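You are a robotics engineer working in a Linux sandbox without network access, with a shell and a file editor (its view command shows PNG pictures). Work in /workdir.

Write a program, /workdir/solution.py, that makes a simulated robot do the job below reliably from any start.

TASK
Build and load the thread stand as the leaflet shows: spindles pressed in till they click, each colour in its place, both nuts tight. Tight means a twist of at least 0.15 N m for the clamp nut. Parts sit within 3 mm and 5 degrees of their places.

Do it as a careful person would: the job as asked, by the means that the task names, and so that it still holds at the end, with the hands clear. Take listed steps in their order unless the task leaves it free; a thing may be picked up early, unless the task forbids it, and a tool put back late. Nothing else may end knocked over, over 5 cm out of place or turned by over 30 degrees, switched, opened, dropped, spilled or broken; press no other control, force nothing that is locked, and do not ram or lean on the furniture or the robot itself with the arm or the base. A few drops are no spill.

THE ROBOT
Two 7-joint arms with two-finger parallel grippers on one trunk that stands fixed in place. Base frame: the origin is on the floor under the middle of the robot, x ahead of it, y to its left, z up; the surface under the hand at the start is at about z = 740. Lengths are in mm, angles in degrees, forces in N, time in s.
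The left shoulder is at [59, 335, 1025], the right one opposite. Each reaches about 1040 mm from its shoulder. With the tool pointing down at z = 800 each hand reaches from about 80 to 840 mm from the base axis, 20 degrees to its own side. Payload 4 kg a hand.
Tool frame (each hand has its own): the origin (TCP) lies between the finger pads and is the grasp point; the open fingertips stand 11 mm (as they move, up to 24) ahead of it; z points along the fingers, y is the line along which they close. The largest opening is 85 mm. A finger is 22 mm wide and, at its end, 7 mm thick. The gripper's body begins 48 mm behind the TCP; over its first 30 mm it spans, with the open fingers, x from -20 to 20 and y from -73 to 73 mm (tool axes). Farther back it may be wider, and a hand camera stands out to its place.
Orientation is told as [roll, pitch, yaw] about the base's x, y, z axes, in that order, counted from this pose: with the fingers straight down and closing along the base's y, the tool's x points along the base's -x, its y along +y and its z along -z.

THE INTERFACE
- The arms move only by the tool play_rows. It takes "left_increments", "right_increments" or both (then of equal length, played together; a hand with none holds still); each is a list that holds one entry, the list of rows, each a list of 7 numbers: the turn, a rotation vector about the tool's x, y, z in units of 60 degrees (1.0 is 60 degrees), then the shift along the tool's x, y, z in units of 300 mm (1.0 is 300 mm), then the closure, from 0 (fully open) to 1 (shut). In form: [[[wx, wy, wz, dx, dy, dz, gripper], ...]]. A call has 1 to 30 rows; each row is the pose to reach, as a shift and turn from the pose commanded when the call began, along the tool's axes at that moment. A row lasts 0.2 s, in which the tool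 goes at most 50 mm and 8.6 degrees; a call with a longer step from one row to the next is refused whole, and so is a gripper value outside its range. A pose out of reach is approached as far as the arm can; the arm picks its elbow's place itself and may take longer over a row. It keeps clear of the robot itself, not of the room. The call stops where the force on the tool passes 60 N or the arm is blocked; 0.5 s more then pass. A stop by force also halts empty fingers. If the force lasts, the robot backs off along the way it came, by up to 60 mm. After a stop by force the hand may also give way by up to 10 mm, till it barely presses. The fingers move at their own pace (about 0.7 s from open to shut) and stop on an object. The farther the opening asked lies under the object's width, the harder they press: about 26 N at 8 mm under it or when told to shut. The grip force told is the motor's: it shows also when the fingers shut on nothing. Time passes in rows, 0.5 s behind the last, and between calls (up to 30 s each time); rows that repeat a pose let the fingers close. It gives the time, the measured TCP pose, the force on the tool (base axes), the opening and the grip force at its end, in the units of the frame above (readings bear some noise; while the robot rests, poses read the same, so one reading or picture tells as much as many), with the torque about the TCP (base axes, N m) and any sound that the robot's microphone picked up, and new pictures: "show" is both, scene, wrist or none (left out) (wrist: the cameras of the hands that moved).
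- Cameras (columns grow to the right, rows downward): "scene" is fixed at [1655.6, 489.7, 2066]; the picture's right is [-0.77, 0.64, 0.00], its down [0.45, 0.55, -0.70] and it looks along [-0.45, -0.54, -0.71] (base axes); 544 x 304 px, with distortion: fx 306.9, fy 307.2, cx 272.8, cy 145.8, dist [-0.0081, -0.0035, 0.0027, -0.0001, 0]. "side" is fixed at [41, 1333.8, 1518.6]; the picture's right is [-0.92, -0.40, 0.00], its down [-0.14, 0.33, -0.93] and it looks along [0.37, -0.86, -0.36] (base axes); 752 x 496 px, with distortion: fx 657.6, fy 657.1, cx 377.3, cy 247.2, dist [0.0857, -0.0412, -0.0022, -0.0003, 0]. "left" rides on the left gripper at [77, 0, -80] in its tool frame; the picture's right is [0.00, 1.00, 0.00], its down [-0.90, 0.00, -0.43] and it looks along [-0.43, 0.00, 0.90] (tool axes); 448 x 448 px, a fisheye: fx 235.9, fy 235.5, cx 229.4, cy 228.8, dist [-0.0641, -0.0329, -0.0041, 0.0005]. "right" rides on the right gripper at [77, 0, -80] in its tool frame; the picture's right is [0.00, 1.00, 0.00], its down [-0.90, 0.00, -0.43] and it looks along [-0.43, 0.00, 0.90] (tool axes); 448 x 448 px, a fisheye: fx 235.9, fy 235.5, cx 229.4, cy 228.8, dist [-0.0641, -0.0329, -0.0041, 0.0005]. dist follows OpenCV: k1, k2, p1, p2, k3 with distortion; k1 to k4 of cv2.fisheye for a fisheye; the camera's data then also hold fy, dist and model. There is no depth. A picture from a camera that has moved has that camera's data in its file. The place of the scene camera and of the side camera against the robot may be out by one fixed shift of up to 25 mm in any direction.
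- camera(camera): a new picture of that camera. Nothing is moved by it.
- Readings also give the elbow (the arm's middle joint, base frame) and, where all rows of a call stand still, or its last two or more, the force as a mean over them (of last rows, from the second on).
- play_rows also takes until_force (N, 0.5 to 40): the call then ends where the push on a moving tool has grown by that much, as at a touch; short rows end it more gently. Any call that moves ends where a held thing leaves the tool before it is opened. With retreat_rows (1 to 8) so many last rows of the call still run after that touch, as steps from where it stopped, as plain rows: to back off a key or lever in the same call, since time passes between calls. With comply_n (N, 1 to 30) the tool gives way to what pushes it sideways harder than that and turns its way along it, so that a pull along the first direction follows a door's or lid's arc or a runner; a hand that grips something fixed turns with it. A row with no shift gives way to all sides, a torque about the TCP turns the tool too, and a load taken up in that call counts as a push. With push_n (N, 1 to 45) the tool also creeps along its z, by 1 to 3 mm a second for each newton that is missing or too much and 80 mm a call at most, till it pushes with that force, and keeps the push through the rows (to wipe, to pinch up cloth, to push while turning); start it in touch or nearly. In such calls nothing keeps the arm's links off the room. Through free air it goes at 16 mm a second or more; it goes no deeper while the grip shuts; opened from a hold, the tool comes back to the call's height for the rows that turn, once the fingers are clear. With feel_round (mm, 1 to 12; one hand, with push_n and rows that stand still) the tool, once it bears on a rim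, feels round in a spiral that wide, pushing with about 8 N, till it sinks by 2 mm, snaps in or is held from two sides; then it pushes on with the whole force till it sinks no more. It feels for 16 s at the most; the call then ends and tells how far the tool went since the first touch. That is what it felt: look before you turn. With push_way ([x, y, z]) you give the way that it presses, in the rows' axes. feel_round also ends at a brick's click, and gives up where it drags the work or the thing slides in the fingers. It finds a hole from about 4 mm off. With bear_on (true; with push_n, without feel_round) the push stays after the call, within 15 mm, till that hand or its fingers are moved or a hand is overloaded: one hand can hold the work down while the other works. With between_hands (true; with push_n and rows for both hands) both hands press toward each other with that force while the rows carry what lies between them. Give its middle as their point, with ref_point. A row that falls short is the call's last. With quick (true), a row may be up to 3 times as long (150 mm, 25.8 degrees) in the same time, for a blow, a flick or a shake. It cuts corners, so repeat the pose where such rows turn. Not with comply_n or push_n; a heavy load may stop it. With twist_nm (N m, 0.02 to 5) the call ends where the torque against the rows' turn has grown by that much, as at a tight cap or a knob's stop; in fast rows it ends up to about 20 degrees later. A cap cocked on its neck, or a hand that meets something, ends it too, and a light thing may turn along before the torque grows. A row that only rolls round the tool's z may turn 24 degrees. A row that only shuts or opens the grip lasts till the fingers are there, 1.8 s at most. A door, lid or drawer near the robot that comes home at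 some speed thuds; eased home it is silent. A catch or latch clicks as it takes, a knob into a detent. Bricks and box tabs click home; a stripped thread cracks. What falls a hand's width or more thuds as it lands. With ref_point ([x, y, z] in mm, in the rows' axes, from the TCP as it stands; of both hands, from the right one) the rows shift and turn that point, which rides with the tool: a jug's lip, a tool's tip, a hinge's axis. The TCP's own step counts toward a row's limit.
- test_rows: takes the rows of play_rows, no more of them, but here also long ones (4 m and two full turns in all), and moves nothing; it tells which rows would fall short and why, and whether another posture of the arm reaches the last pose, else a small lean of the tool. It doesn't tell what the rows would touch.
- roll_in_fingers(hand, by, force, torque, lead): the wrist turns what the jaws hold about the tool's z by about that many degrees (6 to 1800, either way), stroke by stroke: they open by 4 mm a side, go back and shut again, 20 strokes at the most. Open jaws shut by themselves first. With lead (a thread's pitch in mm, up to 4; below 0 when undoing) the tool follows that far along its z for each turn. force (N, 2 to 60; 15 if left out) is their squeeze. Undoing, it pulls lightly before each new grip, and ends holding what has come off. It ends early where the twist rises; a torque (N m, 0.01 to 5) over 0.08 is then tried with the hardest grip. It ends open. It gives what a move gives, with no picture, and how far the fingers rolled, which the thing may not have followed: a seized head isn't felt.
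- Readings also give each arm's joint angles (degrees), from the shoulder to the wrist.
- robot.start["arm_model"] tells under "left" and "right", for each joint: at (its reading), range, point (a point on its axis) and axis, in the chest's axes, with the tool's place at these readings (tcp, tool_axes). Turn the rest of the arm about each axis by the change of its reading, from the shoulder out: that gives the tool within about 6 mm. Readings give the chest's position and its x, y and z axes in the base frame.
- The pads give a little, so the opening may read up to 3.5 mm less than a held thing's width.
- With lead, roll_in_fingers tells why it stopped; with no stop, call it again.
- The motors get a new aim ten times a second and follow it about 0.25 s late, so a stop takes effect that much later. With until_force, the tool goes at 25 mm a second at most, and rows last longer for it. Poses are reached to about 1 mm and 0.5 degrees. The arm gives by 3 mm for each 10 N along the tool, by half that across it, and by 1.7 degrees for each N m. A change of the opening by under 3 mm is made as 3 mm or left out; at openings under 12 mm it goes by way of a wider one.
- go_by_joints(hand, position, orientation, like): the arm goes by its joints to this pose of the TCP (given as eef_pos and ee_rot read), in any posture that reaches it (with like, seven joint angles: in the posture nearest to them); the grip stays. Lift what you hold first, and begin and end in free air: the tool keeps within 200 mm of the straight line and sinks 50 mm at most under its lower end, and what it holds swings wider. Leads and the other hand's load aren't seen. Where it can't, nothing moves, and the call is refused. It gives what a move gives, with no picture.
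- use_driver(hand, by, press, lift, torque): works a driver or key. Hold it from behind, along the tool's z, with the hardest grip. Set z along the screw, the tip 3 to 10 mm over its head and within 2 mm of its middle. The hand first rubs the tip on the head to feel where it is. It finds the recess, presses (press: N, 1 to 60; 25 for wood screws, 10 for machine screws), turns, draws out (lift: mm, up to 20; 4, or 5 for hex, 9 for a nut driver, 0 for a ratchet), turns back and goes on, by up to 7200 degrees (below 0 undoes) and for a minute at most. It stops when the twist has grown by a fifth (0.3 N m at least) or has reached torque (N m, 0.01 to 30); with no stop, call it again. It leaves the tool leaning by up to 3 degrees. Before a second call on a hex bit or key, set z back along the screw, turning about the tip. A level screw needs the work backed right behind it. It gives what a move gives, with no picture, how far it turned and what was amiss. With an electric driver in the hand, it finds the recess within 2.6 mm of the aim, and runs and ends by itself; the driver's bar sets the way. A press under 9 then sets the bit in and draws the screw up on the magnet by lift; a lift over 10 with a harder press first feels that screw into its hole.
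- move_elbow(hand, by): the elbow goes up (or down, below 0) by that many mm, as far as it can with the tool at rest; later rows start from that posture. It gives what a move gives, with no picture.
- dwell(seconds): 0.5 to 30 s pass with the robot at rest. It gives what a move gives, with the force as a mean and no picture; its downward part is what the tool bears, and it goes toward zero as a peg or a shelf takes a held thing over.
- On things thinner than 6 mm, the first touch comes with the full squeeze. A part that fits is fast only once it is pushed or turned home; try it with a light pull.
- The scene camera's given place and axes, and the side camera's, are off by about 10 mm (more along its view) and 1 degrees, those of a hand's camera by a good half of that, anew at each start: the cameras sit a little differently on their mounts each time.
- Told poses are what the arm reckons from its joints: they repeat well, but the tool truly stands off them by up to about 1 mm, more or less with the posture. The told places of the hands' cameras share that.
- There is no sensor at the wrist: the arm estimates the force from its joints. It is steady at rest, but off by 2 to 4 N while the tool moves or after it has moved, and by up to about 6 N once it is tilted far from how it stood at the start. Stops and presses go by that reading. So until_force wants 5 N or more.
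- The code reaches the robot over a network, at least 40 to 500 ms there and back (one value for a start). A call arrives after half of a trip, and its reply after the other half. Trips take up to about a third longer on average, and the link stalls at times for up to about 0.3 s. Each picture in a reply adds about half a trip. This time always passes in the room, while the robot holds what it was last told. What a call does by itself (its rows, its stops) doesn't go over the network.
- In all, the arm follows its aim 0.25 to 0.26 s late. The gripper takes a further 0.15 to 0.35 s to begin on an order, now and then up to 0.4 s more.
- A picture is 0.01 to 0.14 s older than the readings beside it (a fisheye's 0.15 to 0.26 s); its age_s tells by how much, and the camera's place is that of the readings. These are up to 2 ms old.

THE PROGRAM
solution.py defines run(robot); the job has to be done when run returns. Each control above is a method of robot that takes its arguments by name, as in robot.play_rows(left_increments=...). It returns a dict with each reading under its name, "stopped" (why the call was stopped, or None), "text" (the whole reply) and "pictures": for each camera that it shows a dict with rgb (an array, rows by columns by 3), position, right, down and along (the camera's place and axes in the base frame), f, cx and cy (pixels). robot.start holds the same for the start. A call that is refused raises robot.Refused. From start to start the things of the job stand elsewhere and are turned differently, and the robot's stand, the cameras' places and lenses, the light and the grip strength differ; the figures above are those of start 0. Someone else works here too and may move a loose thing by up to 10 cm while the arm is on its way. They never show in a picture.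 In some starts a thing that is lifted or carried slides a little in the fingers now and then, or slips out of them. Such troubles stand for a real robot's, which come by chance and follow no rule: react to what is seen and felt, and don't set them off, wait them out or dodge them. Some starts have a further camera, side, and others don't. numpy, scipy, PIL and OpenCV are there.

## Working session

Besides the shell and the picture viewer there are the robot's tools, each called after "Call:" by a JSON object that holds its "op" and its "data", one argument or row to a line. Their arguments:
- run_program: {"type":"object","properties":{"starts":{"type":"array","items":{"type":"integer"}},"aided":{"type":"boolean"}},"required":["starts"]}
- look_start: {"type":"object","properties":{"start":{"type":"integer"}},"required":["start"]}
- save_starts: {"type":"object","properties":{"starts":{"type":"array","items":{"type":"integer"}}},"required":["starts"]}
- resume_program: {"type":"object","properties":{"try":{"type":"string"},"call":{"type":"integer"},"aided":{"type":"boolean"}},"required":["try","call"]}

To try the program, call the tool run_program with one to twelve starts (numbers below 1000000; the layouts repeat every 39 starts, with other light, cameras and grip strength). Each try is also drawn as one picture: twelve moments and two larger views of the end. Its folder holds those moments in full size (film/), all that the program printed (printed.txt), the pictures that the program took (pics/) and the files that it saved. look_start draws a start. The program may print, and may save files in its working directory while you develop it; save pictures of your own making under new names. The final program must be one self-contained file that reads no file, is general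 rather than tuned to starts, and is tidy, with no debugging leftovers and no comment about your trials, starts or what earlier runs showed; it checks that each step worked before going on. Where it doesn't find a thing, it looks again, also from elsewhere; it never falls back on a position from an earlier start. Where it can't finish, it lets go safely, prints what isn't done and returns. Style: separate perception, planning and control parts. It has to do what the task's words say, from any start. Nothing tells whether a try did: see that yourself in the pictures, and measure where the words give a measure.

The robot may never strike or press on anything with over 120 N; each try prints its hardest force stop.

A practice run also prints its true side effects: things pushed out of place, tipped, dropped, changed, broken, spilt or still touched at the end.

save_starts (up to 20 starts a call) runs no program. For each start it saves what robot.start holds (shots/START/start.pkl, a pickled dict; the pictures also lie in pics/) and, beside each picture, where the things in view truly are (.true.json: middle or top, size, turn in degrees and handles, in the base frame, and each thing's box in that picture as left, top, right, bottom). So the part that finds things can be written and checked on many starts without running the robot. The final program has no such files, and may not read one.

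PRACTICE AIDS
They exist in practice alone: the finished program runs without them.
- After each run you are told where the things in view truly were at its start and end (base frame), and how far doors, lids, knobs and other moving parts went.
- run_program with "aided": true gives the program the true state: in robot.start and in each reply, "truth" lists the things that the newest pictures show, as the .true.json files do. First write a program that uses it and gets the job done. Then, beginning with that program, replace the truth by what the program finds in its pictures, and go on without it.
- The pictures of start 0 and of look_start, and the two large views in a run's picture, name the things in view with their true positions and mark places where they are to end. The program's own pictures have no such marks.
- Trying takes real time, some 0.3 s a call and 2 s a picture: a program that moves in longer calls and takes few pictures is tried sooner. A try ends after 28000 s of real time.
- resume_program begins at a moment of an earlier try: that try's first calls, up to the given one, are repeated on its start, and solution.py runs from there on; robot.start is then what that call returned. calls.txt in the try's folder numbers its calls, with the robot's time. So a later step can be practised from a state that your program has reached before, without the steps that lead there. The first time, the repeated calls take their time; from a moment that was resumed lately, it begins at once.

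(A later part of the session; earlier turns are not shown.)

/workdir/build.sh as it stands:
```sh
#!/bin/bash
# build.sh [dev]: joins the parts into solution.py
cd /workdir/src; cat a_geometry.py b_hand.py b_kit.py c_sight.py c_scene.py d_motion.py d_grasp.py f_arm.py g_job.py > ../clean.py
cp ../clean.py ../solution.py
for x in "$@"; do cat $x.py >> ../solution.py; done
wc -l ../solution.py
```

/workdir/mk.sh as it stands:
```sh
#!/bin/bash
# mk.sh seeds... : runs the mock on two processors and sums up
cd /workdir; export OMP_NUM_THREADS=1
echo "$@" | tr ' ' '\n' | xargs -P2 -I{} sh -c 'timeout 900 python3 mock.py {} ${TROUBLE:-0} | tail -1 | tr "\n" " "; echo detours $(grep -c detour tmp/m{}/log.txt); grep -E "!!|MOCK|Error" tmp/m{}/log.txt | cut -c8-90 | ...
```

```bash
cd /workdir && cat src/g_job.py
```

```text
class Lookout:
    """Moves the hands' cameras about, one arm at a time, and hands their pictures to the scene."""
    OVERVIEWS = ((520, 0), (560, -220), (560, 220), (700, 0), (400, 0))
    # Ever closer sweeps: the spots to look at, from the base and mirrored, and from how far.
    SWEEPS = ((((130, 200), (130, 400), (-20, 460), (-170, 400), (-20, 300), (-170, 180)), 310),
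              (((-225, 60), (-225, 190), (-225, 320), (-225, 450), (-90, 450), (50, 450), (190, 450)), 190),
              (grid((-200, -60, 80, 200), (70, 210, 350, 490)), 220))
    BASE_VIEWS = ((280, 0, 0, 15), (210, 0.25, -0.55, 60), (220, 0, 0.45, 120), (160, 0, 0, 180))
    PARTS = (*sorted(CONES, key=lambda kind: kind.look == "pale"), SPINDLE, NUT, BOBBIN, POST, BAR)
    TABLE_HALF, NEAR_HALF = (290, 590), (190, 190)

    def __init__(self, robot):
        self.robot, self.scene = robot, Scene()
        self.arms = {hand: Arm(robot, hand) for hand in HANDS}
        self.out = list(HANDS)      # the hands that are over the table

    def airspace(self):
        """The terrain, filled up to where things may reach that the scene does not know."""
        return Terrain(self.scene.solids(), floor=POST_TOP if self.scene.lacking(POST) else LOOSE_TOP)

    def park(self, hand):
        arm = self.arms[hand]
        side = arm.model.side
        arm.opening = FULL_GAP
        arm.travel(pose_of((330, 480 * side, 1100), turn(UP, 90 * side)[:3, :3] @ TOOL_DOWN),
                   hand_shape(FULL_GAP), self.airspace())
        self.out.remove(hand)

    def use(self, hand):
        """The arm of a hand, once the other is out of its way."""
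        for other in set(self.out) - {hand}:
            self.park(other)
        self.out = [hand]
        return self.arms[hand]

    def picture(self, arm):
        picture = self.robot.camera(camera=arm.hand)["pictures"][arm.hand]
        return self.scene.view(picture, arm.hand, arm.measured, arm.gap)

    def look(self, hand, target, distance, **wishes):
        """A list with a view of the target, which is empty if the camera cannot get there."""
        arm, airspace = self.use(hand), self.airspace()
        pose = viewpoint(arm.model, arm.joints, np.asarray(target, float), distance, airspace, **wishes)
        if pose is None:
            return []
        try:
            arm.opening = FULL_GAP
            arm.travel(pose, hand_shape(FULL_GAP), airspace)
        except Setback:
            return []
        return [self.picture(arm)]

    def sweep(self, spots, distance):
        """Views of the spots, given from the base and mirrored, each side by the hand that belongs to it."""
        views = []
        for hand in sorted(HANDS, key=lambda hand: hand not in self.out):
            side = self.arms[hand].model.side
            for x, y in spots:
                target = (self.scene.base[0, 3] + x, self.scene.base[1, 3] + side * y, MAT_TOP)
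                views += self.look(hand, target, distance, yaws=side * np.arange(60, 200, 15))
        return views

    def look_around(self, point, distance, reach=0):
        """Views from three sides of a point, and of so much more around it."""
        hand = self.out[0]
        if self.arms[hand].model.side * point[1] < -150:
            hand = HANDS[1 - HANDS.index(hand)]
        sides = [direction(azimuth) for azimuth in (180, 60, -60)]
        return sum((self.look(hand, point + reach * side, distance, sight=-UP - 0.35 * side) for side in sides), [])

    def survey(self):
        """Finds the base and the parts, and how each camera is mounted."""
        for x, y in self.OVERVIEWS:
            views = self.look("right", (x, y, MAT_TOP), 380)
            if views and self.scene.find_base(views):
                break
        else:
            raise LookupError("the base is not to be seen")
        views = self.sweep(*self.SWEEPS[0])
        for hand in HANDS:
            views += self._calibrate(hand, views)
        self._search(views, self.scene.base[:3, 3], self.TABLE_HALF, self.scene.placed([LETTERING]))
        self.search_table(self.SWEEPS[1:], views)

    def _calibrate(self, hand, earlier):
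        model, middle, views = self.arms[hand].model, self.scene.base[:3, 3], []
        outward = unit((middle - model.shoulder) * (1, 1, 0))
        for farther in (0, 30, 60):
            for distance, ahead, aside, yaw in self.BASE_VIEWS:
                sight = ahead * outward + aside * model.side * cross(UP, outward) - UP
                views += self.look(hand, middle, distance + farther, sight=sight,
                                   yaws=model.side * (yaw + np.array([-15, 0, 15])))
            if self.scene.calibrate(hand, earlier + views):
                return views
        raise LookupError(f"the {hand} camera does not make out the base's holes")

    def check_base(self):
        """Looks whether the mat is still where it was."""
        views = self.look_around(self.scene.base[:3, 3], 300)
        if views:
            self.scene.follow_base(views)

    def _search(self, views, centre, half, shunned=(), least=LIKELY):
        """Finds what is lacking within an area, and goes for a closer look at whatever is not plain."""
        for _ in range(3):
            found = self.scene.find_parts(views, self.PARTS, centre, half, shunned)
            mistaken = [thing for thing in found if not (is_plain(thing) or self._inspect(thing, least))]
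            shunned = [*shunned, *(solid for thing in mistaken for solid in thing.solids)]
            if not mistaken:
                return

    def _inspect(self, thing, least):
        """Finds a thing anew from close by. Returns whether it is there."""
        views = self.look_around(thing.middle, max(180, thing.kind.size))
        if len(views) < 2:
            return True
        self.scene.loose.remove(thing)
        half = np.full(2, thing.kind.size / 2 + 25)
        return bool(self.scene.find_parts(views, [thing.kind], thing.middle, half, least=least))

    def search_table(self, sweeps=SWEEPS, views=(), least=LIKELY):
        """Looks over the table, ever more closely, till no part is lacking."""
        for spots, distance in sweeps:
            if any(map(self.scene.lacking, self.PARTS)):
                views = [*views, *self.sweep(spots, distance)]
                self._search(views, self.scene.base[:3, 3], self.TABLE_HALF, least=least)

    def search_near(self, point):
        """Looks near a point for what is lacking, and whether the parts there have been disturbed."""
        point = np.r_[point[:2], MAT_TOP]
        views = self.look_around(point, 250, reach=45)
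        for thing in [thing for thing in self.scene.loose if norm((thing.middle - point)[:2]) < 130]:
            showing = nearest_views(views, thing.middle, 3)
            if showing and not any(self.scene.recheck(thing, view) for view in showing):
                self.scene.loose.remove(thing)
        if len(views) > 1:
            self._search(views, point, self.NEAR_HALF)

    def shows_in_place(self, thing):
        views = self.look_around(thing.middle, 200)
        return bool(views) and self.scene.shows_in_place(thing, views)


class Job:
    """Takes the leaflet's steps in their order, each until it has worked."""
    MOVES, CLICK_FORCE = 14, 25.0
    THREAD_LEAD, TIGHT, MOST_ROLLED = 0.8, 0.25, 4000

    def __init__(self, robot):
        self.lookout = Lookout(robot)
        self.scene, self.arms = self.lookout.scene, self.lookout.arms
        self.tactics = Tactics(self.scene, [arm.model for arm in self.arms.values()])
        self.steps = list(STEPS)
        self.carried = None     # the move whose thing is in the fingers
        self.astray = None      # where a thing was last known that is no longer there

    def run(self):
        self.lookout.survey()
        while self.steps:
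            self.take(self.steps[0])
            self.steps.pop(0)

    def finish(self):
        """Sets down what a hand still holds and takes the hands clear."""
        for _ in range(3):
            try:
                self.empty_hand()
                for hand in list(self.lookout.out):
                    self.lookout.park(hand)
                return
            except Setback as setback:
                print(f"While clearing the hands: {setback}")

    def take(self, step):
        setbacks = self.tactics.setbacks = []
        for _ in range(self.MOVES):
            try:
                self.empty_hand()
                self.retrieve(step)
                move = self.plan(step)
                self.pick(move)
                if move.rest is None:
                    return self.fit(move)
                self.set_down(move)
            except Setback as setback:
                print(f"Setback with {step.name}: {setback}")
                setbacks.append(self.lookout.out[0])
        raise LookupError(f"no way has been found to fit {step.name}")

    def lose(self, thing):
        self.scene.loose.remove(thing)
        self.astray = thing.middle

    def empty_hand(self):
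        """After a setback: sets down what is in the fingers, or notes where it has left them."""
        move = self.carried
        if move and self.arms[move.hand].is_loaded:
            self.set_down(self.tactics.way_to_drop_off(move))
        elif move:
            self.astray = self.arms[move.hand].pose[:3, 3]
            self.withdraw(move, move.start)

    def retrieve(self, step):
        """Looks for a thing that has gone astray: near by, in its own place, and then all over the table."""
        if len(self.tactics.setbacks) % 4 == 3:
            self.lookout.check_base()
        if self.astray is not None:
            self.lookout.search_near(self.astray)
            in_place = Thing(step.kind, shifted(self.scene.base @ step.place, step.kind.proud * UP))
            is_near, self.astray = norm((self.astray - in_place.middle)[:2]) < 60, None
            if is_near and self.scene.lacking(step.kind) and self.lookout.shows_in_place(in_place):
                self.scene.loose.append(in_place)
            self.lookout.search_table()
        if not self.scene.candidates(step.kind):
            self.lookout.search_table(least=DOUBTFUL)
        if not self.scene.candidates(step.kind):
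            raise LookupError(f"{step.name} is not to be found")

    def plan(self, step):
        things = self.scene.candidates(step.kind)
        move = self.tactics.next_move(things, self.scene.base @ step.place, self.lookout.out[0])
        if move is None:
            self.lose(max(things, key=self.scene.is_on_base))
            raise Setback("there is no way to grip it as it was seen")
        return move

    def pick(self, move):
        """Has a last look at the thing from above it, and grips it."""
        arm, thing, tool = self.lookout.use(move.hand), move.thing, move.start.pose @ move.hold
        arm.opening = FULL_GAP
        hover = hover_over(arm.model, tool, Terrain(self.scene.solids()))
        arm.travel(hover, hand_shape(FULL_GAP), self.lookout.airspace(), then=[backed_off(tool), tool])
        if not self.scene.recheck(thing, self.lookout.picture(arm)):
            self.lose(thing)
            raise Setback("it is not where it was seen")
        if not move.adapt(Terrain(self.scene.solids(thing))):
            raise Setback("it lies otherwise than it seemed")
        tool = move.start.pose @ move.hold
        arm.set_gap(move.start.opening)
        arm.move(shifted(backed_off(tool), 20 * UP), backed_off(tool))
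        arm.feel_toward(tool)
        if arm.miss(tool) < 3.5:
            arm.set_gap(0)
        if not arm.holds(move.grip.width):
            self.lose(thing)
            self.withdraw(move, move.start)
            raise Setback("the fingers did not get hold of it")
        move.close_at(arm.measured)
        self.scene.loose.remove(thing)
        self.carried = move

    def withdraw(self, move, stop):
        """Lets go, draws the fingers off and opens them wide. Returns the view from there."""
        arm = self.arms[move.hand]
        tool, self.carried = arm.pose, None
        arm.set_gap(min(max(stop.opening, arm.gap + 6 * arm.is_loaded), FULL_GAP))
        arm.move(backed_off(tool), hover_over(arm.model, tool, Terrain(self.scene.solids())), pace=18)
        arm.set_gap(FULL_GAP)
        return self.lookout.picture(arm)

    def carry(self, move):
        """Carries the thing over the move's end and looks how it is held. Returns whether that is about as it was."""
        arm, terrain, tool = self.arms[move.hand], Terrain(self.scene.solids()), move.end.pose @ move.hold
        rise = move.rise(arm.model, terrain)
        arm.travel(shifted(tool, rise), move.shape, terrain, then=[tool, hover_over(arm.model, tool, terrain)])
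        arm.check_load()
        hold = hold_in(self.lookout.picture(arm), move.thing.kind, move.hold)
        if hold is not None:
            move.hold = hold
            if arm.miss(shifted(move.end.pose @ hold, rise)) > 0.7:
                arm.move(shifted(move.end.pose @ hold, rise))
        return arm.holds(move.grip.width) and (hold is not None or move.thing.kind.look == "dark")

    def lower(self, move):
        arm = self.arms[move.hand]
        arm.feel_toward(shifted(move.end.pose @ move.hold, -6 * UP))
        arm.check_load()

    def height(self, move):
        """How far the thing in the fingers stands above the move's end."""
        return (self.arms[move.hand].measured @ inverse(move.hold) - move.end.pose)[2, 3]

    def set_down(self, move):
        self.carry(move)
        self.lower(move)
        thing = Thing(move.thing.kind, move.rest)
        self.scene.loose.append(thing)
        if not self.scene.recheck(thing, self.withdraw(move, move.end)):
            self.lose(thing)

    def fit(self, move):
        """Lowers the thing into its place, makes it fast and sees that it is there."""
        arm, kind = self.arms[move.hand], move.thing.kind
        move.end.pose = self.scene.bases[move.hand] @ inverse(self.scene.base) @ move.end.pose
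        if not self.carry(move) and len(self.tactics.setbacks) < 4:
            raise Setback("it has slid in the fingers")
        arm.clicked = False
        self.lower(move)
        if self.height(move) > kind.caught:
            arm.feel_round()
        height = self.height(move)
        if kind is SPINDLE and height < kind.caught and not arm.clicked:
            arm.feel_toward(shifted(arm.pose, -24 * UP), self.CLICK_FORCE, pace=1.5)
        if not (arm.clicked if kind is SPINDLE else arm.is_loaded and height < kind.caught):
            raise Setback("it does not go home")
        if kind is NUT:
            self.tighten(move)
        thing = Thing(kind, move.end.pose)
        self.scene.built.append(thing)
        view = self.withdraw(move, move.end)
        if kind not in (SPINDLE, NUT):
            self.confirm(thing, view, felt_home=height < 3.5)

    def tighten(self, move):
        """Screws a nut down till the twist tells that it is tight. Otherwise takes it off again."""
        arm, rolled = self.arms[move.hand], 0.0
        while rolled < self.MOST_ROLLED:
            rolled += max(arm.roll(1800, lead=self.THREAD_LEAD, torque=self.TIGHT), 300)
            if "twist" in (arm.reply["stopped"] or "") and self.height(move) < 3:
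                return
        arm.roll(-1800, lead=-self.THREAD_LEAD)
        arm.set_gap(0)
        raise Setback("it does not get tight")

    def confirm(self, thing, view, felt_home):
        """Sees that a part that is not fastened has stayed in its place. One that felt home must show elsewhere."""
        if self.scene.shows_in_place(thing, [view]) or self.lookout.shows_in_place(thing):
            return
        self.scene.built.remove(thing)
        lacking = self.scene.lacking(thing.kind)
        self.lookout.search_near(thing.middle)
        if not felt_home or self.scene.lacking(thing.kind) < lacking:
            self.astray = thing.middle
            raise Setback("it does not show in its place")
        self.scene.built.append(thing)


def run(robot):
    job = Job(robot)
    try:
        job.run()
    except (Setback, LookupError) as trouble:
        print(f"Stopped: {trouble}. Not done: {', '.join(step.name for step in job.steps)}.")
    job.finish()
```

```bash
cd /workdir && (./build.sh dev; N=10 ./mk.sh 0 5 > tmp/mk_non.txt 2>&1 &) ; cat src/f_arm.py src/dev.py src/b_kit.py
```

```text
2162 ../solution.py


# ======================================================================================
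# Control
# ======================================================================================

class Setback(Exception):
    """A step did not go as planned; the job looks again and goes on from what it finds."""


class Arm:
    """One arm of the robot: its readings, its commanded pose and its elementary moves."""
    ROWS, TOUCH, SEEK_FORCE, SEEK_WIDTH = 30, 10.0, 12.0, 7.0

    def __init__(self, robot, hand):
        self.robot, self.hand = robot, hand
        self.model = ArmModel(robot.start, hand)
        self.reply = robot.start
        self.pose = self.measured
        self.opening = FULL_GAP
        self.clicked = False

    def reading(self, name):
        return np.array(self.reply[f"{self.hand}_{name}"], float)

    @property
    def measured(self):
        rotation = Rotation.from_euler("xyz", self.reading("ee_rot"), degrees=True).as_matrix()
        return pose_of(self.reading("eef_pos"), rotation @ TOOL_DOWN)

    @property
    def joints(self):
        return self.reading("joint angles")

    @property
    def gap(self):
        return float(self.reading("finger_gap"))

    @property
    def is_loaded(self):
        return self.opening == 0 and self.gap > 1.5

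    def holds(self, width):
        return self.is_loaded and abs(self.gap - width) < 3.5

    def check_load(self):
        if not self.is_loaded:
            raise Setback("it has slipped out of the fingers")

    def miss(self, pose):
        return norm((self.measured - pose)[:3, 3])

    def _row(self, pose):
        step = inverse(self.pose) @ pose
        closure = np.clip(1 - self.opening / FULL_GAP, 0, 1)
        return np.r_[turn_vector(step) / 60, step[:3, 3] / 300, closure].tolist()

    def _call(self, control, **arguments):
        try:
            self.reply = getattr(self.robot, control)(**arguments)
        except self.robot.Refused as refusal:
            raise Setback(f"the robot refused a move: {refusal}") from refusal
        self.clicked |= bool(re.search(r"heard:.*(snap|click)", self.reply["text"]))

    def play(self, steps, **options):
        """Goes through the steps. Returns whether it came to their end."""
        while steps:
            part, steps = steps[:self.ROWS], steps[self.ROWS:]
            self._call("play_rows", **{f"{self.hand}_increments": [[self._row(pose) for pose in part]]}, **options)
            if self.reply["stopped"] or "push_n" in options or "out of reach" in self.reply["text"]:
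                self.pose = self.measured
                return False
            self.pose = part[-1]
            if not options and norm(self.reading("wrist_force")) < 7:
                self.pose = blend(self.pose, self.measured, 1.0 if self.miss(self.pose) > 2 else 0.3)
        return True

    def follow(self, steps):
        if not self.play(steps):
            raise Setback(f"the {self.hand} hand did not get there: {self.reply['stopped'] or 'out of reach'}")

    def move(self, *poses, pace=25.0):
        """Goes straight from pose to pose, at most pace mm in a row."""
        self.follow(in_steps([self.pose, *poses], pace))

    def set_gap(self, opening):
        if opening != self.opening:
            self.opening = opening
            self.play([self.pose])

    def feel_toward(self, pose, force=TOUCH, pace=4.0):
        """Goes slowly toward a pose till it meets that force, and rests there without pressing."""
        if self.play(in_steps([self.pose, pose], pace), until_force=force) and self.miss(pose) > 1.5:
            self.play([shifted(pose, (self.measured - pose)[:3, 3])])

    def feel_round(self):
        """Feels in a spiral for the hole or the pin under what the fingers hold, and rests there without pressing."""
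        down = -UP @ self.pose[:3, :3]
        self.play([self.pose] * 6, push_n=self.SEEK_FORCE, push_way=down.tolist(), feel_round=self.SEEK_WIDTH)
        if not self.reply["stopped"]:
            self.feel_toward(shifted(self.pose, -10 * UP), force=5.0, pace=1.5)

    def roll(self, by, **options):
        """Turns what the fingers hold, stroke by stroke. Returns how far they rolled."""
        self._call("roll_in_fingers", hand=self.hand, by=by, **options)
        self.pose, self.opening = self.measured, self.gap
        return sum(map(float, re.findall(r"fingers rolled: *-?(\d+)", self.reply["text"])))

    def travel(self, goal, shape, terrain, then=()):
        """Goes over the terrain to the goal and comes to rest there."""
        steps = route(self.model, self.joints, self.pose, goal, shape, terrain, then)
        self.follow((steps or self._change_posture(goal, shape, terrain, then)) + [goal] * 2)

    def _change_posture(self, goal, shape, terrain, then):
        """Swings the elbow, in free air, to where the way to the goal is open. Returns that way."""
        free = shifted(self.pose, max(0.0, 60 - terrain.room(self.pose[None], shape, aside=2.0)[0]) * UP)
        for swivel in self.model.SWIVELS:
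            joints, cost = self.model.solve(free[None], swivels=[swivel])
            if np.isfinite(cost[0]) and route(self.model, joints[0], free, goal, shape, terrain, then):
                self.move(free)
                angles = Rotation.from_matrix(free[:3, :3] @ TOOL_DOWN).as_euler("xyz", degrees=True)
                self._call("go_by_joints", hand=self.hand, position=free[:3, 3].tolist(), orientation=angles.tolist(),
                           like=self.model.settle(joints[0], free).tolist())
                self.pose = self.measured
                steps = route(self.model, self.joints, self.pose, goal, shape, terrain, then)
                if steps:
                    return steps
        raise Setback(f"the {self.hand} arm finds no way there")


# ---- development hooks (not part of the final program)
import pickle as _pickle, time as _time, traceback as _tb
_log = open('log.txt', 'w'); _D = dict(views=[], events=[], truth=None, t=0.0, t0=_time.time())
def _f(a, n=1): return str(np.round(np.asarray(a, float), n).tolist()).replace(' ', '')
def log(*a):
    _log.write('%6.1f ' % _D['t'] + ' '.join(map(str, a)) + '\n'); _log.flush()
_print = print
def print(*a):
    log('!!', *a); _print('%.0f' % _D['t'], *[str(x)[:150] for x in a])
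_NAMES = {'spindle': 'cone spindle', 'bobbin': 'spare bobbin', 'nut': 'clamp nut', 'guide bar': 'thread guide bar', 'post': 'square post'}
def _true(thing, truth=None):
    n = _NAMES.get(thing.kind.name, thing.kind.name.replace('cone', 'mini cone'))
    T = [t for t in (truth or _D['truth'] or []) if t['name'] == n]
    if not T: return 'no truth'
    t = min(T, key=lambda t: norm(thing.middle - t['centre']))
    return 'true-seen %s tilt %s/%.0f' % (_f(np.array(t['centre']) - thing.middle), t['tilt'], thing.tilt)
def _save():
    _pickle.dump(dict(views=_D['views'], events=_D['events']), open('dev.pkl', 'wb'))
def _things(ts): return [(t.kind.name, t.pose.copy(), float(t.support)) for t in ts]
def _event(name, scene, **kw):
    _D['events'].append(dict(name=name, t=_D['t'], truth=_D['truth'], base=scene.base, bases=dict(scene.bases), mounts=dict(scene.mounts), loose=_things(scene.loose), built=_things(scene.built), **kw))
def _wrap(cls, name):
    def deco(f):
        old = getattr(cls, name); setattr(cls, name, lambda self, *a, **k: f(old, self, *a, **k))
    return deco
class _Robot:
    def __init__(s, r): s.r = r; s.start = r.start; s.Refused = r.Refused
    def __getattr__(s, name):
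        def call(**kw):
            o = getattr(s.r, name)(**kw)
            if o.get('truth'): _D['truth'] = o['truth']
            if 'time' in o: _D['t'] = o['time']
            if name != 'camera':
                h = kw.get('hand') or ('left' if 'left_increments' in kw else 'right')
                rows = kw.get(h + '_increments', [[]])[0]; opt = {k: v for k, v in kw.items() if 'increments' not in k and k not in ('push_way', 'position', 'orientation', 'like', 'hand')}
                extra = [l[:160] for l in o['text'].split('\n') if l and not l.startswith(('left_', 'right_', 'time', 'chest')) and 'joints allow' not in l]
                log('    >', name[:4], h[0], len(rows), opt or '', _f(o[h + '_eef_pos']), _f(o[h + '_ee_rot'], 0), 'F', _f(o[h + '_wrist_force'], 0), 'gap', o[h + '_finger_gap'], extra or '')
            return o
        return call
@_wrap(Scene, 'view')
def _(old, self, picture, hand, tool, gap):
    v = old(self, picture, hand, tool, gap); v.n = len(_D['views'])
    p = {k: picture[k] for k in ('position', 'right', 'down', 'along', 'f', 'fy', 'cx', 'cy', 'dist')}
    p['png'] = cv2.imencode('.png', np.ascontiguousarray(picture['rgb']))[1]
    _D['views'].append(dict(pic=p, hand=hand, tool=tool, gap=gap, t=_D['t'], truth=_D['truth'])); return v
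@_wrap(Scene, 'find_base')
def _(old, self, views):
    r = old(self, views); log('base', r and _f(self.base[:3, 3])); return r
@_wrap(Scene, 'calibrate')
def _(old, self, hand, views):
    r = old(self, hand, views); log('calibrate', hand, r and (_f(self.bases[hand][:3, 3]), _f(angle_about(UP, X, self.bases[hand][:3, 0]), 2), _f(self.mounts[hand]))); return r
@_wrap(Scene, 'follow_base')
def _(old, self, views):
    b = self.base; old(self, views); log('follow base', _f((self.base - b)[:3, 3]))
@_wrap(Scene, 'find_parts')
def _(old, self, views, kinds, centre, half, shunned=(), least=DOUBTFUL):
    _event('search', self, views=[v.n for v in views], kinds=[k.name for k in kinds], centre=centre, half=half, least=least)
    lack = [k.name for k in kinds if self.lacking(k)]
    t = _time.time(); r = old(self, views, kinds, centre, half, shunned, least); log('search', lack if len(lack) < 5 else len(lack), _f(centre, 0), _f(half, 0), 'views', views[0].n if views else '', len(views), '%.0fs' % (_time.time() - t))
    T = sum((_D['views'][v.n]['truth'] or [] for v in views), [])
    for th in r: log('  found', th.kind.name, _f(th.middle, 0), '%.2f' % th.support, 'tilt %.0f' % th.tilt, _true(th, T))
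    _save(); return r
@_wrap(Scene, 'recheck')
def _(old, self, thing, view):
    _event('recheck', self, index=self.loose.index(thing), views=[view.n], earlier=[v.n for v in thing.views]); m = thing.middle
    r = old(self, thing, view); log('recheck', r, thing.kind.name, 'view', view.n, '%.2f' % thing.support, 'moved', _f(thing.middle - m), _true(thing)); return r
@_wrap(Scene, 'shows_in_place')
def _(old, self, thing, views):
    _event('in_place', self, index=self.built.index(thing) if thing in self.built else None, views=[v.n for v in views])
    r = old(self, thing, views); log('in place', r, 'view', views[0].n, _true(thing)); _save(); return r
_hold_in = hold_in
def hold_in(view, kind, hold):
    _event('hold', _D['scene'], views=[view.n], kind=kind.name, hold=hold)
    r = _hold_in(view, kind, hold); a, b = (Thing(kind, view.tool @ inverse(h)) for h in (hold, hold if r is None else r))
    log('hold view', view.n, 'NONE' if r is None else 'change', _f(b.middle - a.middle), '%.1f' % angle_between(a.pose[:3, 2], b.pose[:3, 2]), _true(b)); return r
def _tell(what, m, t):
    tilt = lambda p: '%.0f' % angle_between((p.pose @ m.hold)[:3, 2], -UP)
    log('PLAN', what, m.thing.kind.name, m.hand, 'direct' if m.rest is None else 'detour to %s tilt %.0f' % (_f(m.end.pose[:3, 3], 0), angle_between(m.end.pose[:3, 2], UP)), 'cost %.1f' % m.cost, 'from', _f(m.thing.middle, 0), 'tilt %.0f' % m.thing.tilt, 'tool', tilt(m.start), tilt(m.end), 'hold', _f(m.hold[:3, 3]), 'w', m.grip.width, m.start.opening, m.end.opening, '%.1fs' % (_time.time() - t), 'real %.0f' % (_time.time() - _D['t0']))
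@_wrap(Job, 'plan')
def _(old, self, step):
    _D['scene'] = self.scene; _event('plan', self.scene, step=step.name, busy=self.lookout.out[0]); t = _time.time(); m = old(self, step)
    _tell(step.name + ':', m, t); return m
@_wrap(Tactics, 'way_to_drop_off')
def _(old, self, move):
    t = _time.time(); m = old(self, move); _tell('DROP OFF', m, t); return m
@_wrap(Job, 'height')
def _(old, self, move):
    r = old(self, move); log('height %.1f' % r); return r
_run = run
def run(robot):
    try: _run(_Robot(robot))
    except Exception: log(_tb.format_exc()); _print(_tb.format_exc()[-600:])
    log('END real %.0f' % (_time.time() - _D['t0'])); _save()


TABLE, MAT_TOP, BASE_TOP = 740.0, 752.0, 770.0
LOOSE_TOP, POST_TOP = 830.0, 940.0      # no loose part and no post reaches higher
TINTS = {"red": (0.55, 0.23, 0.22), "yellow": (0.47, 0.40, 0.13), "blue": (0.23, 0.29, 0.48),
         "green": (0.27, 0.46, 0.27), "purple": (0.34, 0.24, 0.42), "teal": (0.19, 0.41, 0.40)}
LOOKS = [*TINTS, "dark", "pale"]


@dataclass(eq=False)
class Grip:
    """A way to hold a kind: the pads close along the y of a frame and bear on a stretch of its z."""
    width: float
    span: tuple
    frame: np.ndarray = field(default_factory=pose_of)
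    cost: float = 0.0


@dataclass(eq=False)
class Kind:
    """What a kind of thing is like. Its own z points up when it is in its place."""
    name: str
    look: str
    solids: list
    openings: list = ()             # flat solids that show dark from the side of their z
    faces: list = ()                # other flat solids whose edges show from the side of their z
    extras: list = ()               # solids that take up room but are no part of its outline
    tilts: tuple = (0,)             # the leans in which it rests on a level face
    propped: tuple = ()             # the leans in which it rests across an edge
    plugged: float = 0.0            # up to which height of its own it goes into a hole
    caught: float = 0.0             # up to which height above its place it is surely on its pin or in its hole
    proud: float = 0.0              # how high above its place it rests before it is screwed down
    twins: int = 0                  # how many turns about its z look alike; 0 for a round thing
    reversible: bool = False        # whether it is the same upside down
    grips: tuple = ()               # those without a cost will do for fitting it, the others only for shifting it
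    set_down: tuple = ((0, 0),)     # pairs of a lean in which it may be let go and the one in which it then rests

    @cached_property
    def vertices(self):
        return np.vstack([solid.vertices() for solid in self.solids])

    @cached_property
    def middle(self):
        return (self.vertices.min(0) + self.vertices.max(0)) / 2

    @cached_property
    def size(self):
        return norm(np.ptp(self.vertices, axis=0))

    @property
    def is_long(self):
        return self.size > 100

    @cached_property
    def skin(self):
        return skin_of([*self.solids, *self.extras], 5.0)

    @cached_property
    def symmetries(self):
        """The motions, in its own frame, after which it looks the same."""
        turns = [turn(UP, angle) for angle in np.arange(0, 360, 360 / (self.twins or 36))]
        flips = [turn_about(self.middle, Y, angle) for angle in (0, 180)[:1 + self.reversible]]
        return np.array([flip @ spin for flip in flips for spin in turns])


@dataclass(eq=False)
class Thing:
    kind: Kind
    pose: np.ndarray
    support: float = 0.0            # the share of its outline that the pictures bear out
    views: list = ()                # the pictures that show it where it is

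    @property
    def solids(self):
        return [solid.moved(self.pose) for solid in (*self.kind.solids, *self.kind.extras)]

    @property
    def middle(self):
        return apply(self.pose, self.kind.middle)

    @property
    def tilt(self):
        return angle_between(self.pose[:3, 2], UP)

    def like(self, pose):
        """Of the poses that look the same as its own, the one that is turned most like the given one."""
        twins = self.pose @ self.kind.symmetries
        twin = twins[np.argmax((twins[:, :3, :3] * pose[:3, :3]).sum((1, 2)))]
        return twin if self.kind.twins else twin @ turn(UP, angle_about(twin[:3, 2], twin[:3, 1], pose[:3, 1]))


def opening(radius, z, x=0.0, y=0.0, facing=1):
    return cylinder(radius, (0, 0)).moved(shifted(turn(X, 90 - 90 * facing), (x, y, z)))


def cone(colour):
    solids = [cylinder(22.2, (0, 3)), cylinder(21.4, (3, 55), top_radius=18.3),
              cylinder(18.3, (55, 63), top_radius=12), cylinder(10.8, (63, 68))]
    return Kind(f"{colour} cone", "pale" if colour == "white" else colour, solids,
                [opening(7, 68), opening(7, 0, facing=-1)], tilts=(0, 94, 180), propped=(70, 115), caught=22,
                grips=CONE_GRIPS, set_down=((0, 0), (94, 94)))


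def ring(name, look, radius, bore, **fit):
    return Kind(name, look, [cylinder(radius, (0, 12))], [opening(bore, 12), opening(bore, 0, facing=-1)],
                tilts=(0, 90), propped=(42,), reversible=True, set_down=((0, 0), (20, 0), (35, 0), (90, 90)),
                grips=[Grip(2 * radius, (0, 12)), Grip(12, (0, radius), shifted(ALONG_AXIS, 6 * UP), cost=3)], **fit)


# Places on the base, as the leaflet shows them: x toward its back row, y toward hole 1.
HOLES = grid((40, -40), (72, 0, -72), (0,))
THREADS = ("red", "yellow", "blue", "green", "white", "purple")
SOCKETS = grid((0,), (128, -128), (-14,))
SEAT = np.array([-58.0, -128.0, -6.0])
FLANGE, SHOULDER, BAR_THICKNESS = 4.0, 150.0, 8.0

ALONG_AXIS = turn(X, 90)
CONE_GRIPS = [Grip(38.5, (30, 55))]
CONES = [cone(colour) for colour in THREADS]
BOBBIN = ring("bobbin", "pale", 10.4, 3.3, caught=6)
NUT = ring("nut", "dark", 13.0, 3.2, caught=8.5, proud=5.5)
SPINDLE = Kind("spindle", "dark",
               [cylinder(3.85, (-10.6, 0)), cylinder(16.8, (0, FLANGE)), cylinder(6.45, (FLANGE, 39)),
                cylinder(6.45, (39, 48), top_radius=3.8)],
               tilts=(0, 39, 106), propped=(86, 121), caught=6, set_down=((39, 39), (106, 106)),
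               grips=[Grip(12.9, (FLANGE, 39)), Grip(34, (0, FLANGE), cost=3),
                      Grip(FLANGE, (9, 17), shifted(ALONG_AXIS, FLANGE / 2 * UP), cost=4)])
POST_FACE = box((-7, 7), (0, SHOULDER), (7, 7)).moved(turn(X, 90))
POST = Kind("post", "pale", [box((-7, 7), (-7, 7), (0, SHOULDER)), cylinder(3, (SHOULDER, 169))],
            faces=[POST_FACE.moved(turn(UP, angle)) for angle in (0, 90, 180, 270)],
            tilts=(0, 90), plugged=29, caught=14, twins=4, set_down=((0, 0), (90, 90)),
            grips=[Grip(14, (100, SHOULDER)), Grip(14, (50, 100), cost=3), Grip(14, (0, 50), cost=5)])
BAR = Kind("guide bar", "teal", [box((-142, 142), (-11, 11), (0, BAR_THICKNESS))],
           both_sides([opening(4, BAR_THICKNESS, x=128)]), [box((-142, 142), (-11, 11), (BAR_THICKNESS,) * 2)],
           extras=[box((x - 6.5, x + 6.5), (-46, 46), (2, BAR_THICKNESS)) for x in (-72, 0, 72)],
           caught=9, twins=2, grips=[Grip(22, (0, BAR_THICKNESS), pose_of(36 * X))])
BASE = Kind("base", "teal",
            [box((-75, 75), (-110, 110), (-14, 0)), *both_sides([box((-22, 22), (112, 144), (-14, 15))])],
            [opening(4, 0, x, y) for x, y, _ in HOLES] + both_sides([box((-7.3, 7.3), (120.7, 135.3), (15, 15))]),
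            extras=[box((-75, 75), (-145, 145), (-18, -14)), cylinder(14, (-14, SEAT[2]), *SEAT[:2]),
                    cylinder(2.5, (SEAT[2], SEAT[2] + 13), *SEAT[:2])], twins=2)

# The base is of one piece with its mat and the mat's fixtures. These are given in the base's own frame.
MAT = box((-214.5, 309.5), (-430, 430), (-30, -18))
LETTERING = box((-210, -100), (-142, 142), (-19, -18))
RACK = box((-103, 5), (-352.5, -177.5), (-18, -4.5))
HOLDER = box((45, 85), (-330, -210), (-18, 8))
BAR_RESTS = [box((-168, -138), (y - 5, y + 5), (-18, -8)) for y in (-100, 100)]
LEAFLET = [beam((0, foot, -17), (0, 280, 245), 424, 4).moved(shifted(turn(UP, -90), 215 * Y)) for foot in (129, 330)]
FIXTURES = [*BASE.solids, *BASE.extras, MAT, RACK, HOLDER, *BAR_RESTS, *LEAFLET]
STORES = [(POST, pose_of((65, -230, -18))), (POST, pose_of((65, -310, -18))),
          (BAR, shifted(turn(UP, 90), (-153, 0, -8)))]


@dataclass
class Step:
    """One part to be fitted, and its pose on the base."""
    name: str
    kind: Kind
    place: np.ndarray


SIDES = list(zip(HANDS, SOCKETS))
STEPS = [*(Step(f"spindle {number}", SPINDLE, pose_of(hole)) for number, hole in enumerate(HOLES, 1)),
         Step("the bobbin", BOBBIN, pose_of(SEAT)),
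         *(Step(f"the {kind.name}", kind, pose_of(hole + FLANGE * UP)) for kind, hole in zip(CONES, HOLES)),
         *(Step(f"the {side} post", POST, pose_of(socket)) for side, socket in SIDES),
         Step("the guide bar", BAR, shifted(turn(UP, 90), SOCKETS.mean(0) + SHOULDER * UP)),
         *(Step(f"the {side} nut", NUT, pose_of(socket + (SHOULDER + BAR_THICKNESS) * UP)) for side, socket in SIDES)]
```

```bash
cd /workdir && cat src/d_grasp.py
```

```text
BACK_OFF, HOVER, STEEPEST = 35.0, 35.0, 72.0
# Ever tighter ways to work: the room between each open finger and the thing, a scale for the side margins, a cost.
TIGHTNESS = ((7.0, 2.4, 0.0), (7.0, 1.6, 0.6), (7.0, 1.0, 1.5), (4.5, 1.0, 3.0), (3.0, 0.4, 7.0))


@lru_cache(maxsize=None)
def holds_on(kind, grip):
    """Tool poses in a kind's frame, by lean and offset, and their costs: infinite where the pads bear badly."""
    tip, line = fingertip(grip.width), np.outer(spread(*grip.span, 0.5), UP)
    skin = apply(inverse(grip.frame), kind.skin)
    wide = np.abs(skin[:, 1]) > grip.width / 2 + 1.2
    on_pad = grid(spread(-21, 21, 3), (0,), tip - spread(-8, 26, 2))
    poses, costs = [], []
    for lean in spread(-150, 150, 10):
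        pose = shifted(turn(Y, 180 + lean), line.mean(0))
        x, _, z = (apply(inverse(pose), line) + on_pad[:, None]).T
        bearing = ramp(np.minimum.reduce([PAD_WIDTH / 2 - np.abs(x), tip - z, z - tip + PAD_LENGTH]), 0, 4)
        share = bearing.sum(0) / min(len(line), 40)
        aside = np.abs((bearing * x).sum(0)) / (bearing.sum(0) + 0.1)
        points = apply(inverse(pose), skin) + on_pad[:, None]
        fouls = (np.abs(points[:, wide, 0]) < PAD_WIDTH / 2 + 2.5) & (points[:, wide, 2] < tip + 2.5)
        fouls = fouls.any(1) | (points[..., 2] < -30).any(1) | (share < 0.42)
        poses.append(grip.frame @ shifted(np.tile(pose, (len(on_pad), 1, 1)), -on_pad @ pose[:3, :3].T))
        costs.append(np.where(fouls, np.inf, grip.cost + 3 * np.maximum(1.2 - share, 0) + aside / 5))
    return np.array(poses), np.array(costs)


def is_axial(holds):
    """Whether the tool's z lies on the held thing's axis."""
    return (holds[..., 2, 2] < -0.999) & (norm(holds[..., :2, 3]) < 1.4)


def awkwardness(tools):
    """A cost for leaning the tool, and more so for fingers that do not close on the level."""
    lean = angle_between(tools[..., :3, 2], -UP)
    return np.where(lean < STEEPEST, (lean / 45) ** 2 + 3 * np.abs(tools[..., 2, 1]), np.inf)


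def backed_off(tool, by=BACK_OFF):
    return tool @ pose_of(-by * UP)


def room_to_work(terrain, tool, width, opening, aside):
    """How much lower the tool could be and still come in open, close on a width, open again and leave."""
    way_in = np.array([backed_off(tool, by) for by in spread(0, BACK_OFF, 18)])
    return min(terrain.room(way_in, hand_shape(opening), aside).min(),
               terrain.room(tool[None], hand_shape(width), aside)[0])


def hover_over(model, tool, terrain):
    """Where the hand, wide open, has a good look at the place where it grips."""
    hover = shifted(backed_off(tool), HOVER * UP)
    lack = max(0.0, -terrain.room(hover[None], hand_shape(FULL_GAP), aside=1.5)[0])
    return model.within_reach([shifted(hover, lack * UP)])[0]


@dataclass
class Stop:
    """One end of a move: the thing's pose there, and how wide the fingers may open."""
    pose: np.ndarray
    opening: float


@dataclass
class Move:
    """A thing carried by one hand. The hold is the tool's pose in the thing's frame."""
    thing: Thing
    hand: str
    grip: Grip
    hold: np.ndarray
    start: Stop
    end: Stop
    cost: float = 0.0
    rest: np.ndarray = None         # where it comes to rest if it is only set down
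    slide: float = 28.0             # room that is kept under it, as it may slide in the fingers

    @property
    def shape(self):
        return (*hand_shape(self.grip.width), (apply(inverse(self.hold), self.thing.kind.skin), 4.0, self.slide))

    def lack_of_room(self, stop, terrain):
        return max(0.0, -room_to_work(terrain, stop.pose @ self.hold, self.grip.width, stop.opening, aside=0.4))

    def rise(self, model, terrain):
        """How far above its end the carrying stops: with the room for sliding, as far as the arm reaches."""
        tool = self.end.pose @ self.hold
        full = max(0.0, -terrain.room(tool[None], self.shape[-1:])[0]) + 6
        rises = np.outer(spread(full, max(full - self.slide + 2, 6), 7), UP)
        return rises[np.isfinite(model.solve(np.array([shifted(tool, rise) for rise in rises]))[1]).argmax()]

    def adapt(self, terrain):
        """Aims anew at the thing, which has been seen again. Returns whether the move still suits it."""
        aim = self.start.pose @ self.hold
        self.start.pose = self.thing.like(self.start.pose)
        change, lack = inverse(aim) @ self.start.pose @ self.hold, self.lack_of_room(self.start, terrain)
        self.hold = shifted(self.hold, lack * self.start.pose[2, :3])
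        return lack < 3 and norm(change[:3, 3]) < 12 and norm(turn_vector(change)) < 10

    def close_at(self, tool):
        """Notes where the fingers truly closed; they centre the thing between them."""
        self.hold = self.hold @ pose_of(apply(inverse(self.start.pose @ self.hold), tool[:3, 3]) * (1, 0, 1))


class Reach:
    """What it costs each hand to have a thing in its fingers: by hand, site, twin, lean and offset."""

    def __init__(self, planner, width, stances, holds, is_open):
        self.terrain, self.width, self.stances = planner.terrain, width, stances
        self.tools = stances[:, :, None, None] @ holds
        costs = np.where(is_open, awkwardness(self.tools), np.inf)
        is_open, (room, aside, _) = np.isfinite(costs), TIGHTNESS[-1]
        clears = self.terrain.room(self.tools[is_open], hand_shape(width + 2 * room, coarse=True), aside) > 0
        costs[is_open] += np.where(clears, 0, np.inf)
        is_open = np.isfinite(costs).any(-1)
        self.costs, tools = np.array([costs] * len(HANDS)), self.tools[is_open][:, 0]
        for model, costs in zip(planner.models, self.costs):
            lifted = shifted(tools, (2 * planner.kind.caught + 12) * UP)
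            effort = model.solve(tools, then=[lifted, model.within_reach(shifted(backed_off(tools), HOVER * UP))])[1]
            costs[is_open] += (effort + planner.whim(len(effort)))[:, None]
        self.least, self.openings = self.costs.min(2), {}

    def best(self, hand, site, lean, offset):
        """The stop at the cheapest twin, if that has had its close check. Otherwise it gets that now."""
        site = min(site, len(self.stances) - 1)
        twin = self.costs[hand, site, :, lean, offset].argmin()
        entry, extra = (site, twin, lean, offset), np.inf
        if entry in self.openings:
            return Stop(self.stances[site, twin], self.openings[entry])
        for room, aside, cost in TIGHTNESS:
            if room_to_work(self.terrain, self.tools[entry], self.width, self.width + 2 * room, aside) > 0:
                self.openings[entry], extra = self.width + 2 * room, cost
                break
        self.costs[(slice(None), *entry)] += extra
        self.least[:, site] = self.costs[:, site].min(1)
        return None


class Leg:
    """The ways to carry a thing in one grip between two sets of stances, each by site and twin."""
    OFFSETS = 6

    def __init__(self, planner, grip, starts, ends, axial=False, hold=None):
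        self.thing, self.grip = planner.thing, grip
        holds, costs = holds_on(self.thing.kind, grip) if hold is None else (hold[None, None], np.zeros((1, 1)))
        ranks = np.where(is_axial(holds) | (not axial), costs, np.inf)
        for stances in (starts, ends):
            samples, is_open = stances[::-(-len(stances) // 8)].reshape(-1, 1, 4, 4), np.isfinite(ranks)
            ranks[is_open] += self._fingertip_costs(planner.terrain, samples @ holds[is_open]).min(0)
        chosen = np.arange(len(holds))[:, None], np.argsort(ranks, axis=1)[:, :self.OFFSETS]
        self.holds, self.costs = holds[chosen], costs[chosen] + planner.hand_costs[:, None, None, None]
        self.ends = [Reach(planner, grip.width, stances, self.holds, np.isfinite(ranks[chosen]))
                     for stances in (starts, ends)]

    def _fingertip_costs(self, terrain, tools):
        """A quick guess at the cost of each tool pose, from the room at its fingertips alone."""
        leaning, costs = awkwardness(tools), np.full(tools.shape[:-2], np.inf)
        is_open = np.isfinite(leaning)
        for room, aside, cost in TIGHTNESS[::-2]:
            inner, outer = self.grip.width / 2, self.grip.width / 2 + room + 7.5
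            tips = grid((-PAD_WIDTH / 2, PAD_WIDTH / 2), (-outer, -inner, inner, outer), [fingertip(self.grip.width)])
            is_open[is_open] = terrain.room(tools[is_open], [(tips, *FINGER_MARGINS)], aside) > 0
            costs[is_open] = leaning[is_open] + cost
        return costs

    def totals(self):
        """The costs by hand, site, lean and offset."""
        return self.ends[0].least + self.ends[1].least + self.costs

    def move(self, site):
        """The cheapest move for a site, or None if that was still to be checked."""
        totals = self.totals()[:, site]
        hand, lean, offset = np.unravel_index(totals.argmin(), totals.shape)
        stops = [reach.best(hand, site, lean, offset) for reach in self.ends]
        return Move(self.thing, HANDS[hand], self.grip, self.holds[lean, offset], *stops) if all(stops) else None


def cheapest(moves):
    return min(filter(None, moves), key=lambda move: move.cost, default=None)


class Planner:
    """Finds how one thing gets to its place, or to a free spot on the mat."""
    DETOUR = 3.0

    def __init__(self, thing, terrain, models, hand_costs, setbacks=0):
        self.thing, self.kind, self.terrain, self.models = thing, thing.kind, terrain, models
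        self.hand_costs = np.array(hand_costs)
        self.setbacks, self.random = setbacks, np.random.default_rng(setbacks)
        level = axis_pose(thing.pose[:3, 3], thing.pose[:3, 2])
        self.starts = (thing.like(level) @ self.kind.symmetries)[None]

    def whim(self, count):
        """Costs by chance, so that another way is tried after setbacks."""
        return 0.7 * self.setbacks * self.random.random(count)

    def direct(self, place):
        """The move that takes the thing straight to its place, or None."""
        return self._first_of([self._last_leg(self.starts, place)])

    def by_detour(self, place, limit):
        """A move that sets the thing down where it is easier to take on, for a cost under the limit, or None."""
        best = None
        for ends, rests, costs in self._sites(place[:3, 3]):
            is_halfway = self.kind.reversible and rests[0, 0, 2, 2] < 0.5
            onward = [] if is_halfway else [self._last_leg(rests, place)]
            costs = costs + self.DETOUR + 12 * is_halfway
            for grip in self.kind.grips:
                if limit > costs.min() + grip.cost + 3:
                    best = self._first_of([Leg(self, grip, self.starts, ends), *onward], costs, rests, limit) or best
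                    limit = best.cost if best else limit
        return best

    def aside(self, shunned):
        """A move that sets the thing down far from the shunned points, or None."""
        return cheapest(self._first_of([Leg(self, self.kind.grips[0], self.starts, ends)], costs, rests)
                        for ends, rests, costs in self._sites(self.thing.middle, shunned))

    def as_held(self, move):
        """A move that sets the thing down in the hold that it has in another move, or None."""
        return cheapest(self._first_of([Leg(self, move.grip, ends, ends, hold=move.hold)], costs, rests)
                        for ends, rests, costs in self._sites(move.end.pose[:3, 3]))

    def _last_leg(self, starts, place):
        ends = place @ self.kind.symmetries[:len(self.kind.symmetries) // (1 + self.kind.reversible)]
        return Leg(self, self.kind.grips[0], starts, ends[None], axial=self.kind is NUT)

    @staticmethod
    def _first_of(legs, costs=0.0, rests=None, limit=np.inf):
        """The first leg's move for the site at which the legs together cost least, or None."""
        while True:
            totals = costs + sum(leg.totals().min((0, 2, 3)) for leg in legs)
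            site = totals.argmin()
            if totals[site] >= limit:
                return None
            moves = [leg.move(site) for leg in legs]
            if all(moves):
                return replace(moves[0], cost=totals[site], rest=None if rests is None else rests[site, 0])

    def _sites(self, near, shunned=()):
        """For each way to set the thing down: by site and twin where it is let go and where it rests, and costs."""
        both_ways = np.array([np.eye(4), turn(UP, 180)])
        for let_go, rest in self.kind.set_down:
            reach = norm(apply(resting(self.kind, rest, 0), self.kind.vertices)[:, :2]).max()
            spots = self._free_spots(reach + 8, near, shunned)
            sites = [(spot, azimuth) for spot in spots for azimuth in range(0, 360, 20)]
            if sites:
                ends, rests = (np.array([shifted(resting(self.kind, tilt, azimuth), spot) @ both_ways
                                         for spot, azimuth in sites]) for tilt in (let_go, rest))
                far = np.array([norm(spot - self.thing.middle) + norm(spot - near) for spot, _ in sites])
                yield shifted(ends, UP), rests, far / 1000 + (let_go - rest) / 40

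    def _free_spots(self, reach, near, shunned, count=10):
        """Spots on the mat, well apart, that are free within reach and have the most room around that."""
        spots = near * (1, 1, 0) + grid(spread(-300, 300, 13), spread(-600, 600, 15), (MAT_TOP,))
        is_free = np.abs(self.terrain.height(spots, reach) - MAT_TOP) < 1.5
        for offset in (reach + 25) * circle(8):
            is_free &= self.terrain.height(spots + offset) > MAT_TOP - 1.5
        for point in shunned:
            is_free &= norm((spots - point)[:, :2]) > 200
        room = -sum(np.sqrt(np.abs(self.terrain.height(spots, reach + more) - MAT_TOP)) for more in (20, 45, 80)) / 8
        upright = shifted(np.tile(pose_of(rotation=TOOL_DOWN), (len(spots), 1, 1)), spots + 30 * UP)
        is_free &= np.any([model.excess(upright) < -30 for model in self.models], axis=0)
        merit, chosen = np.where(is_free, room - norm(spots - near) / 200, -np.inf), []
        while len(chosen) < count and np.isfinite(merit.max()):
            chosen.append(spots[merit.argmax()])
            merit[norm(spots - chosen[-1]) < 85] = -np.inf
        return chosen


class Tactics:
    """Chooses the moves for one step from what the scene knows, and other ones after setbacks."""
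    EASY, EASY_DETOUR, TOO_TIGHT = 8.0, 11.0, 16.0

    def __init__(self, scene, models):
        self.scene, self.models = scene, models
        self.setbacks = []      # the hand that was at work at each

    def _planner(self, thing, hand_costs, without=()):
        terrain = Terrain(self.scene.solids(thing, *without))
        return Planner(thing, terrain, self.models, hand_costs, len(self.setbacks))

    def _best(self, things, place, hand_costs, without=()):
        planners = [self._planner(thing, hand_costs, without) for thing in things]
        best = cheapest(planner.direct(place) for planner in planners)
        for planner in planners:
            if best is None or best.cost > (self.EASY if best.rest is None else self.EASY_DETOUR):
                best = planner.by_detour(place, best.cost if best else np.inf) or best
        return best

    def _crowding(self, thing):
        """The loose parts that are nearer to a thing than they are high, the worst first."""
        def room(other):
            return norm((other.middle - thing.middle)[:2]) - 2 * (other.middle[2] - MAT_TOP)

        return sorted((other for other in self.scene.loose if other is not thing and room(other) < 25), key=room)

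    def next_move(self, things, place, busy_hand):
        """The move that brings one of the things nearer to a place, or that makes room for it; None if there is none."""
        hand_costs = [0.5 * (hand != busy_hand) + self.setbacks[1:].count(hand) for hand in HANDS]
        things = [thing for thing in things if self.scene.is_on_base(thing)] or things
        best = self._best(things, place, hand_costs)
        cost, thing = (best.cost, best.thing) if best else (np.inf, things[0])
        crowding = self._crowding(thing)
        if crowding and cost > self.TOO_TIGHT + len(self.setbacks):
            eased = self._best([thing], place, hand_costs, without=crowding)
            if eased and eased.cost < cost - 4:
                return self._planner(crowding[0], hand_costs).aside([thing.middle, self.scene.base[:3, 3]]) or best
        return best

    def way_to_drop_off(self, move):
        """How the hand gets rid of what it holds in a move: on a free spot, or else where it came from."""
        way = self._planner(move.thing, [0 if hand == move.hand else np.inf for hand in HANDS]).as_held(move)
        return replace(way or replace(move, end=move.start, rest=move.start.pose), slide=55.0)
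```

```bash
cd /workdir && sleep 200; cat tmp/mk_non.txt; tail -3 tmp/m0/log.txt tmp/m5/log.txt | cut -c1-200
```

```text
0 time 1058 real 95 placed 18 of 18 detours 4
      1 MOCK go_by_joints
5 time 1126 real 104 placed 18 of 18 detours 4
      1 MOCK go_by_jointstail: option used in invalid context -- 3
```

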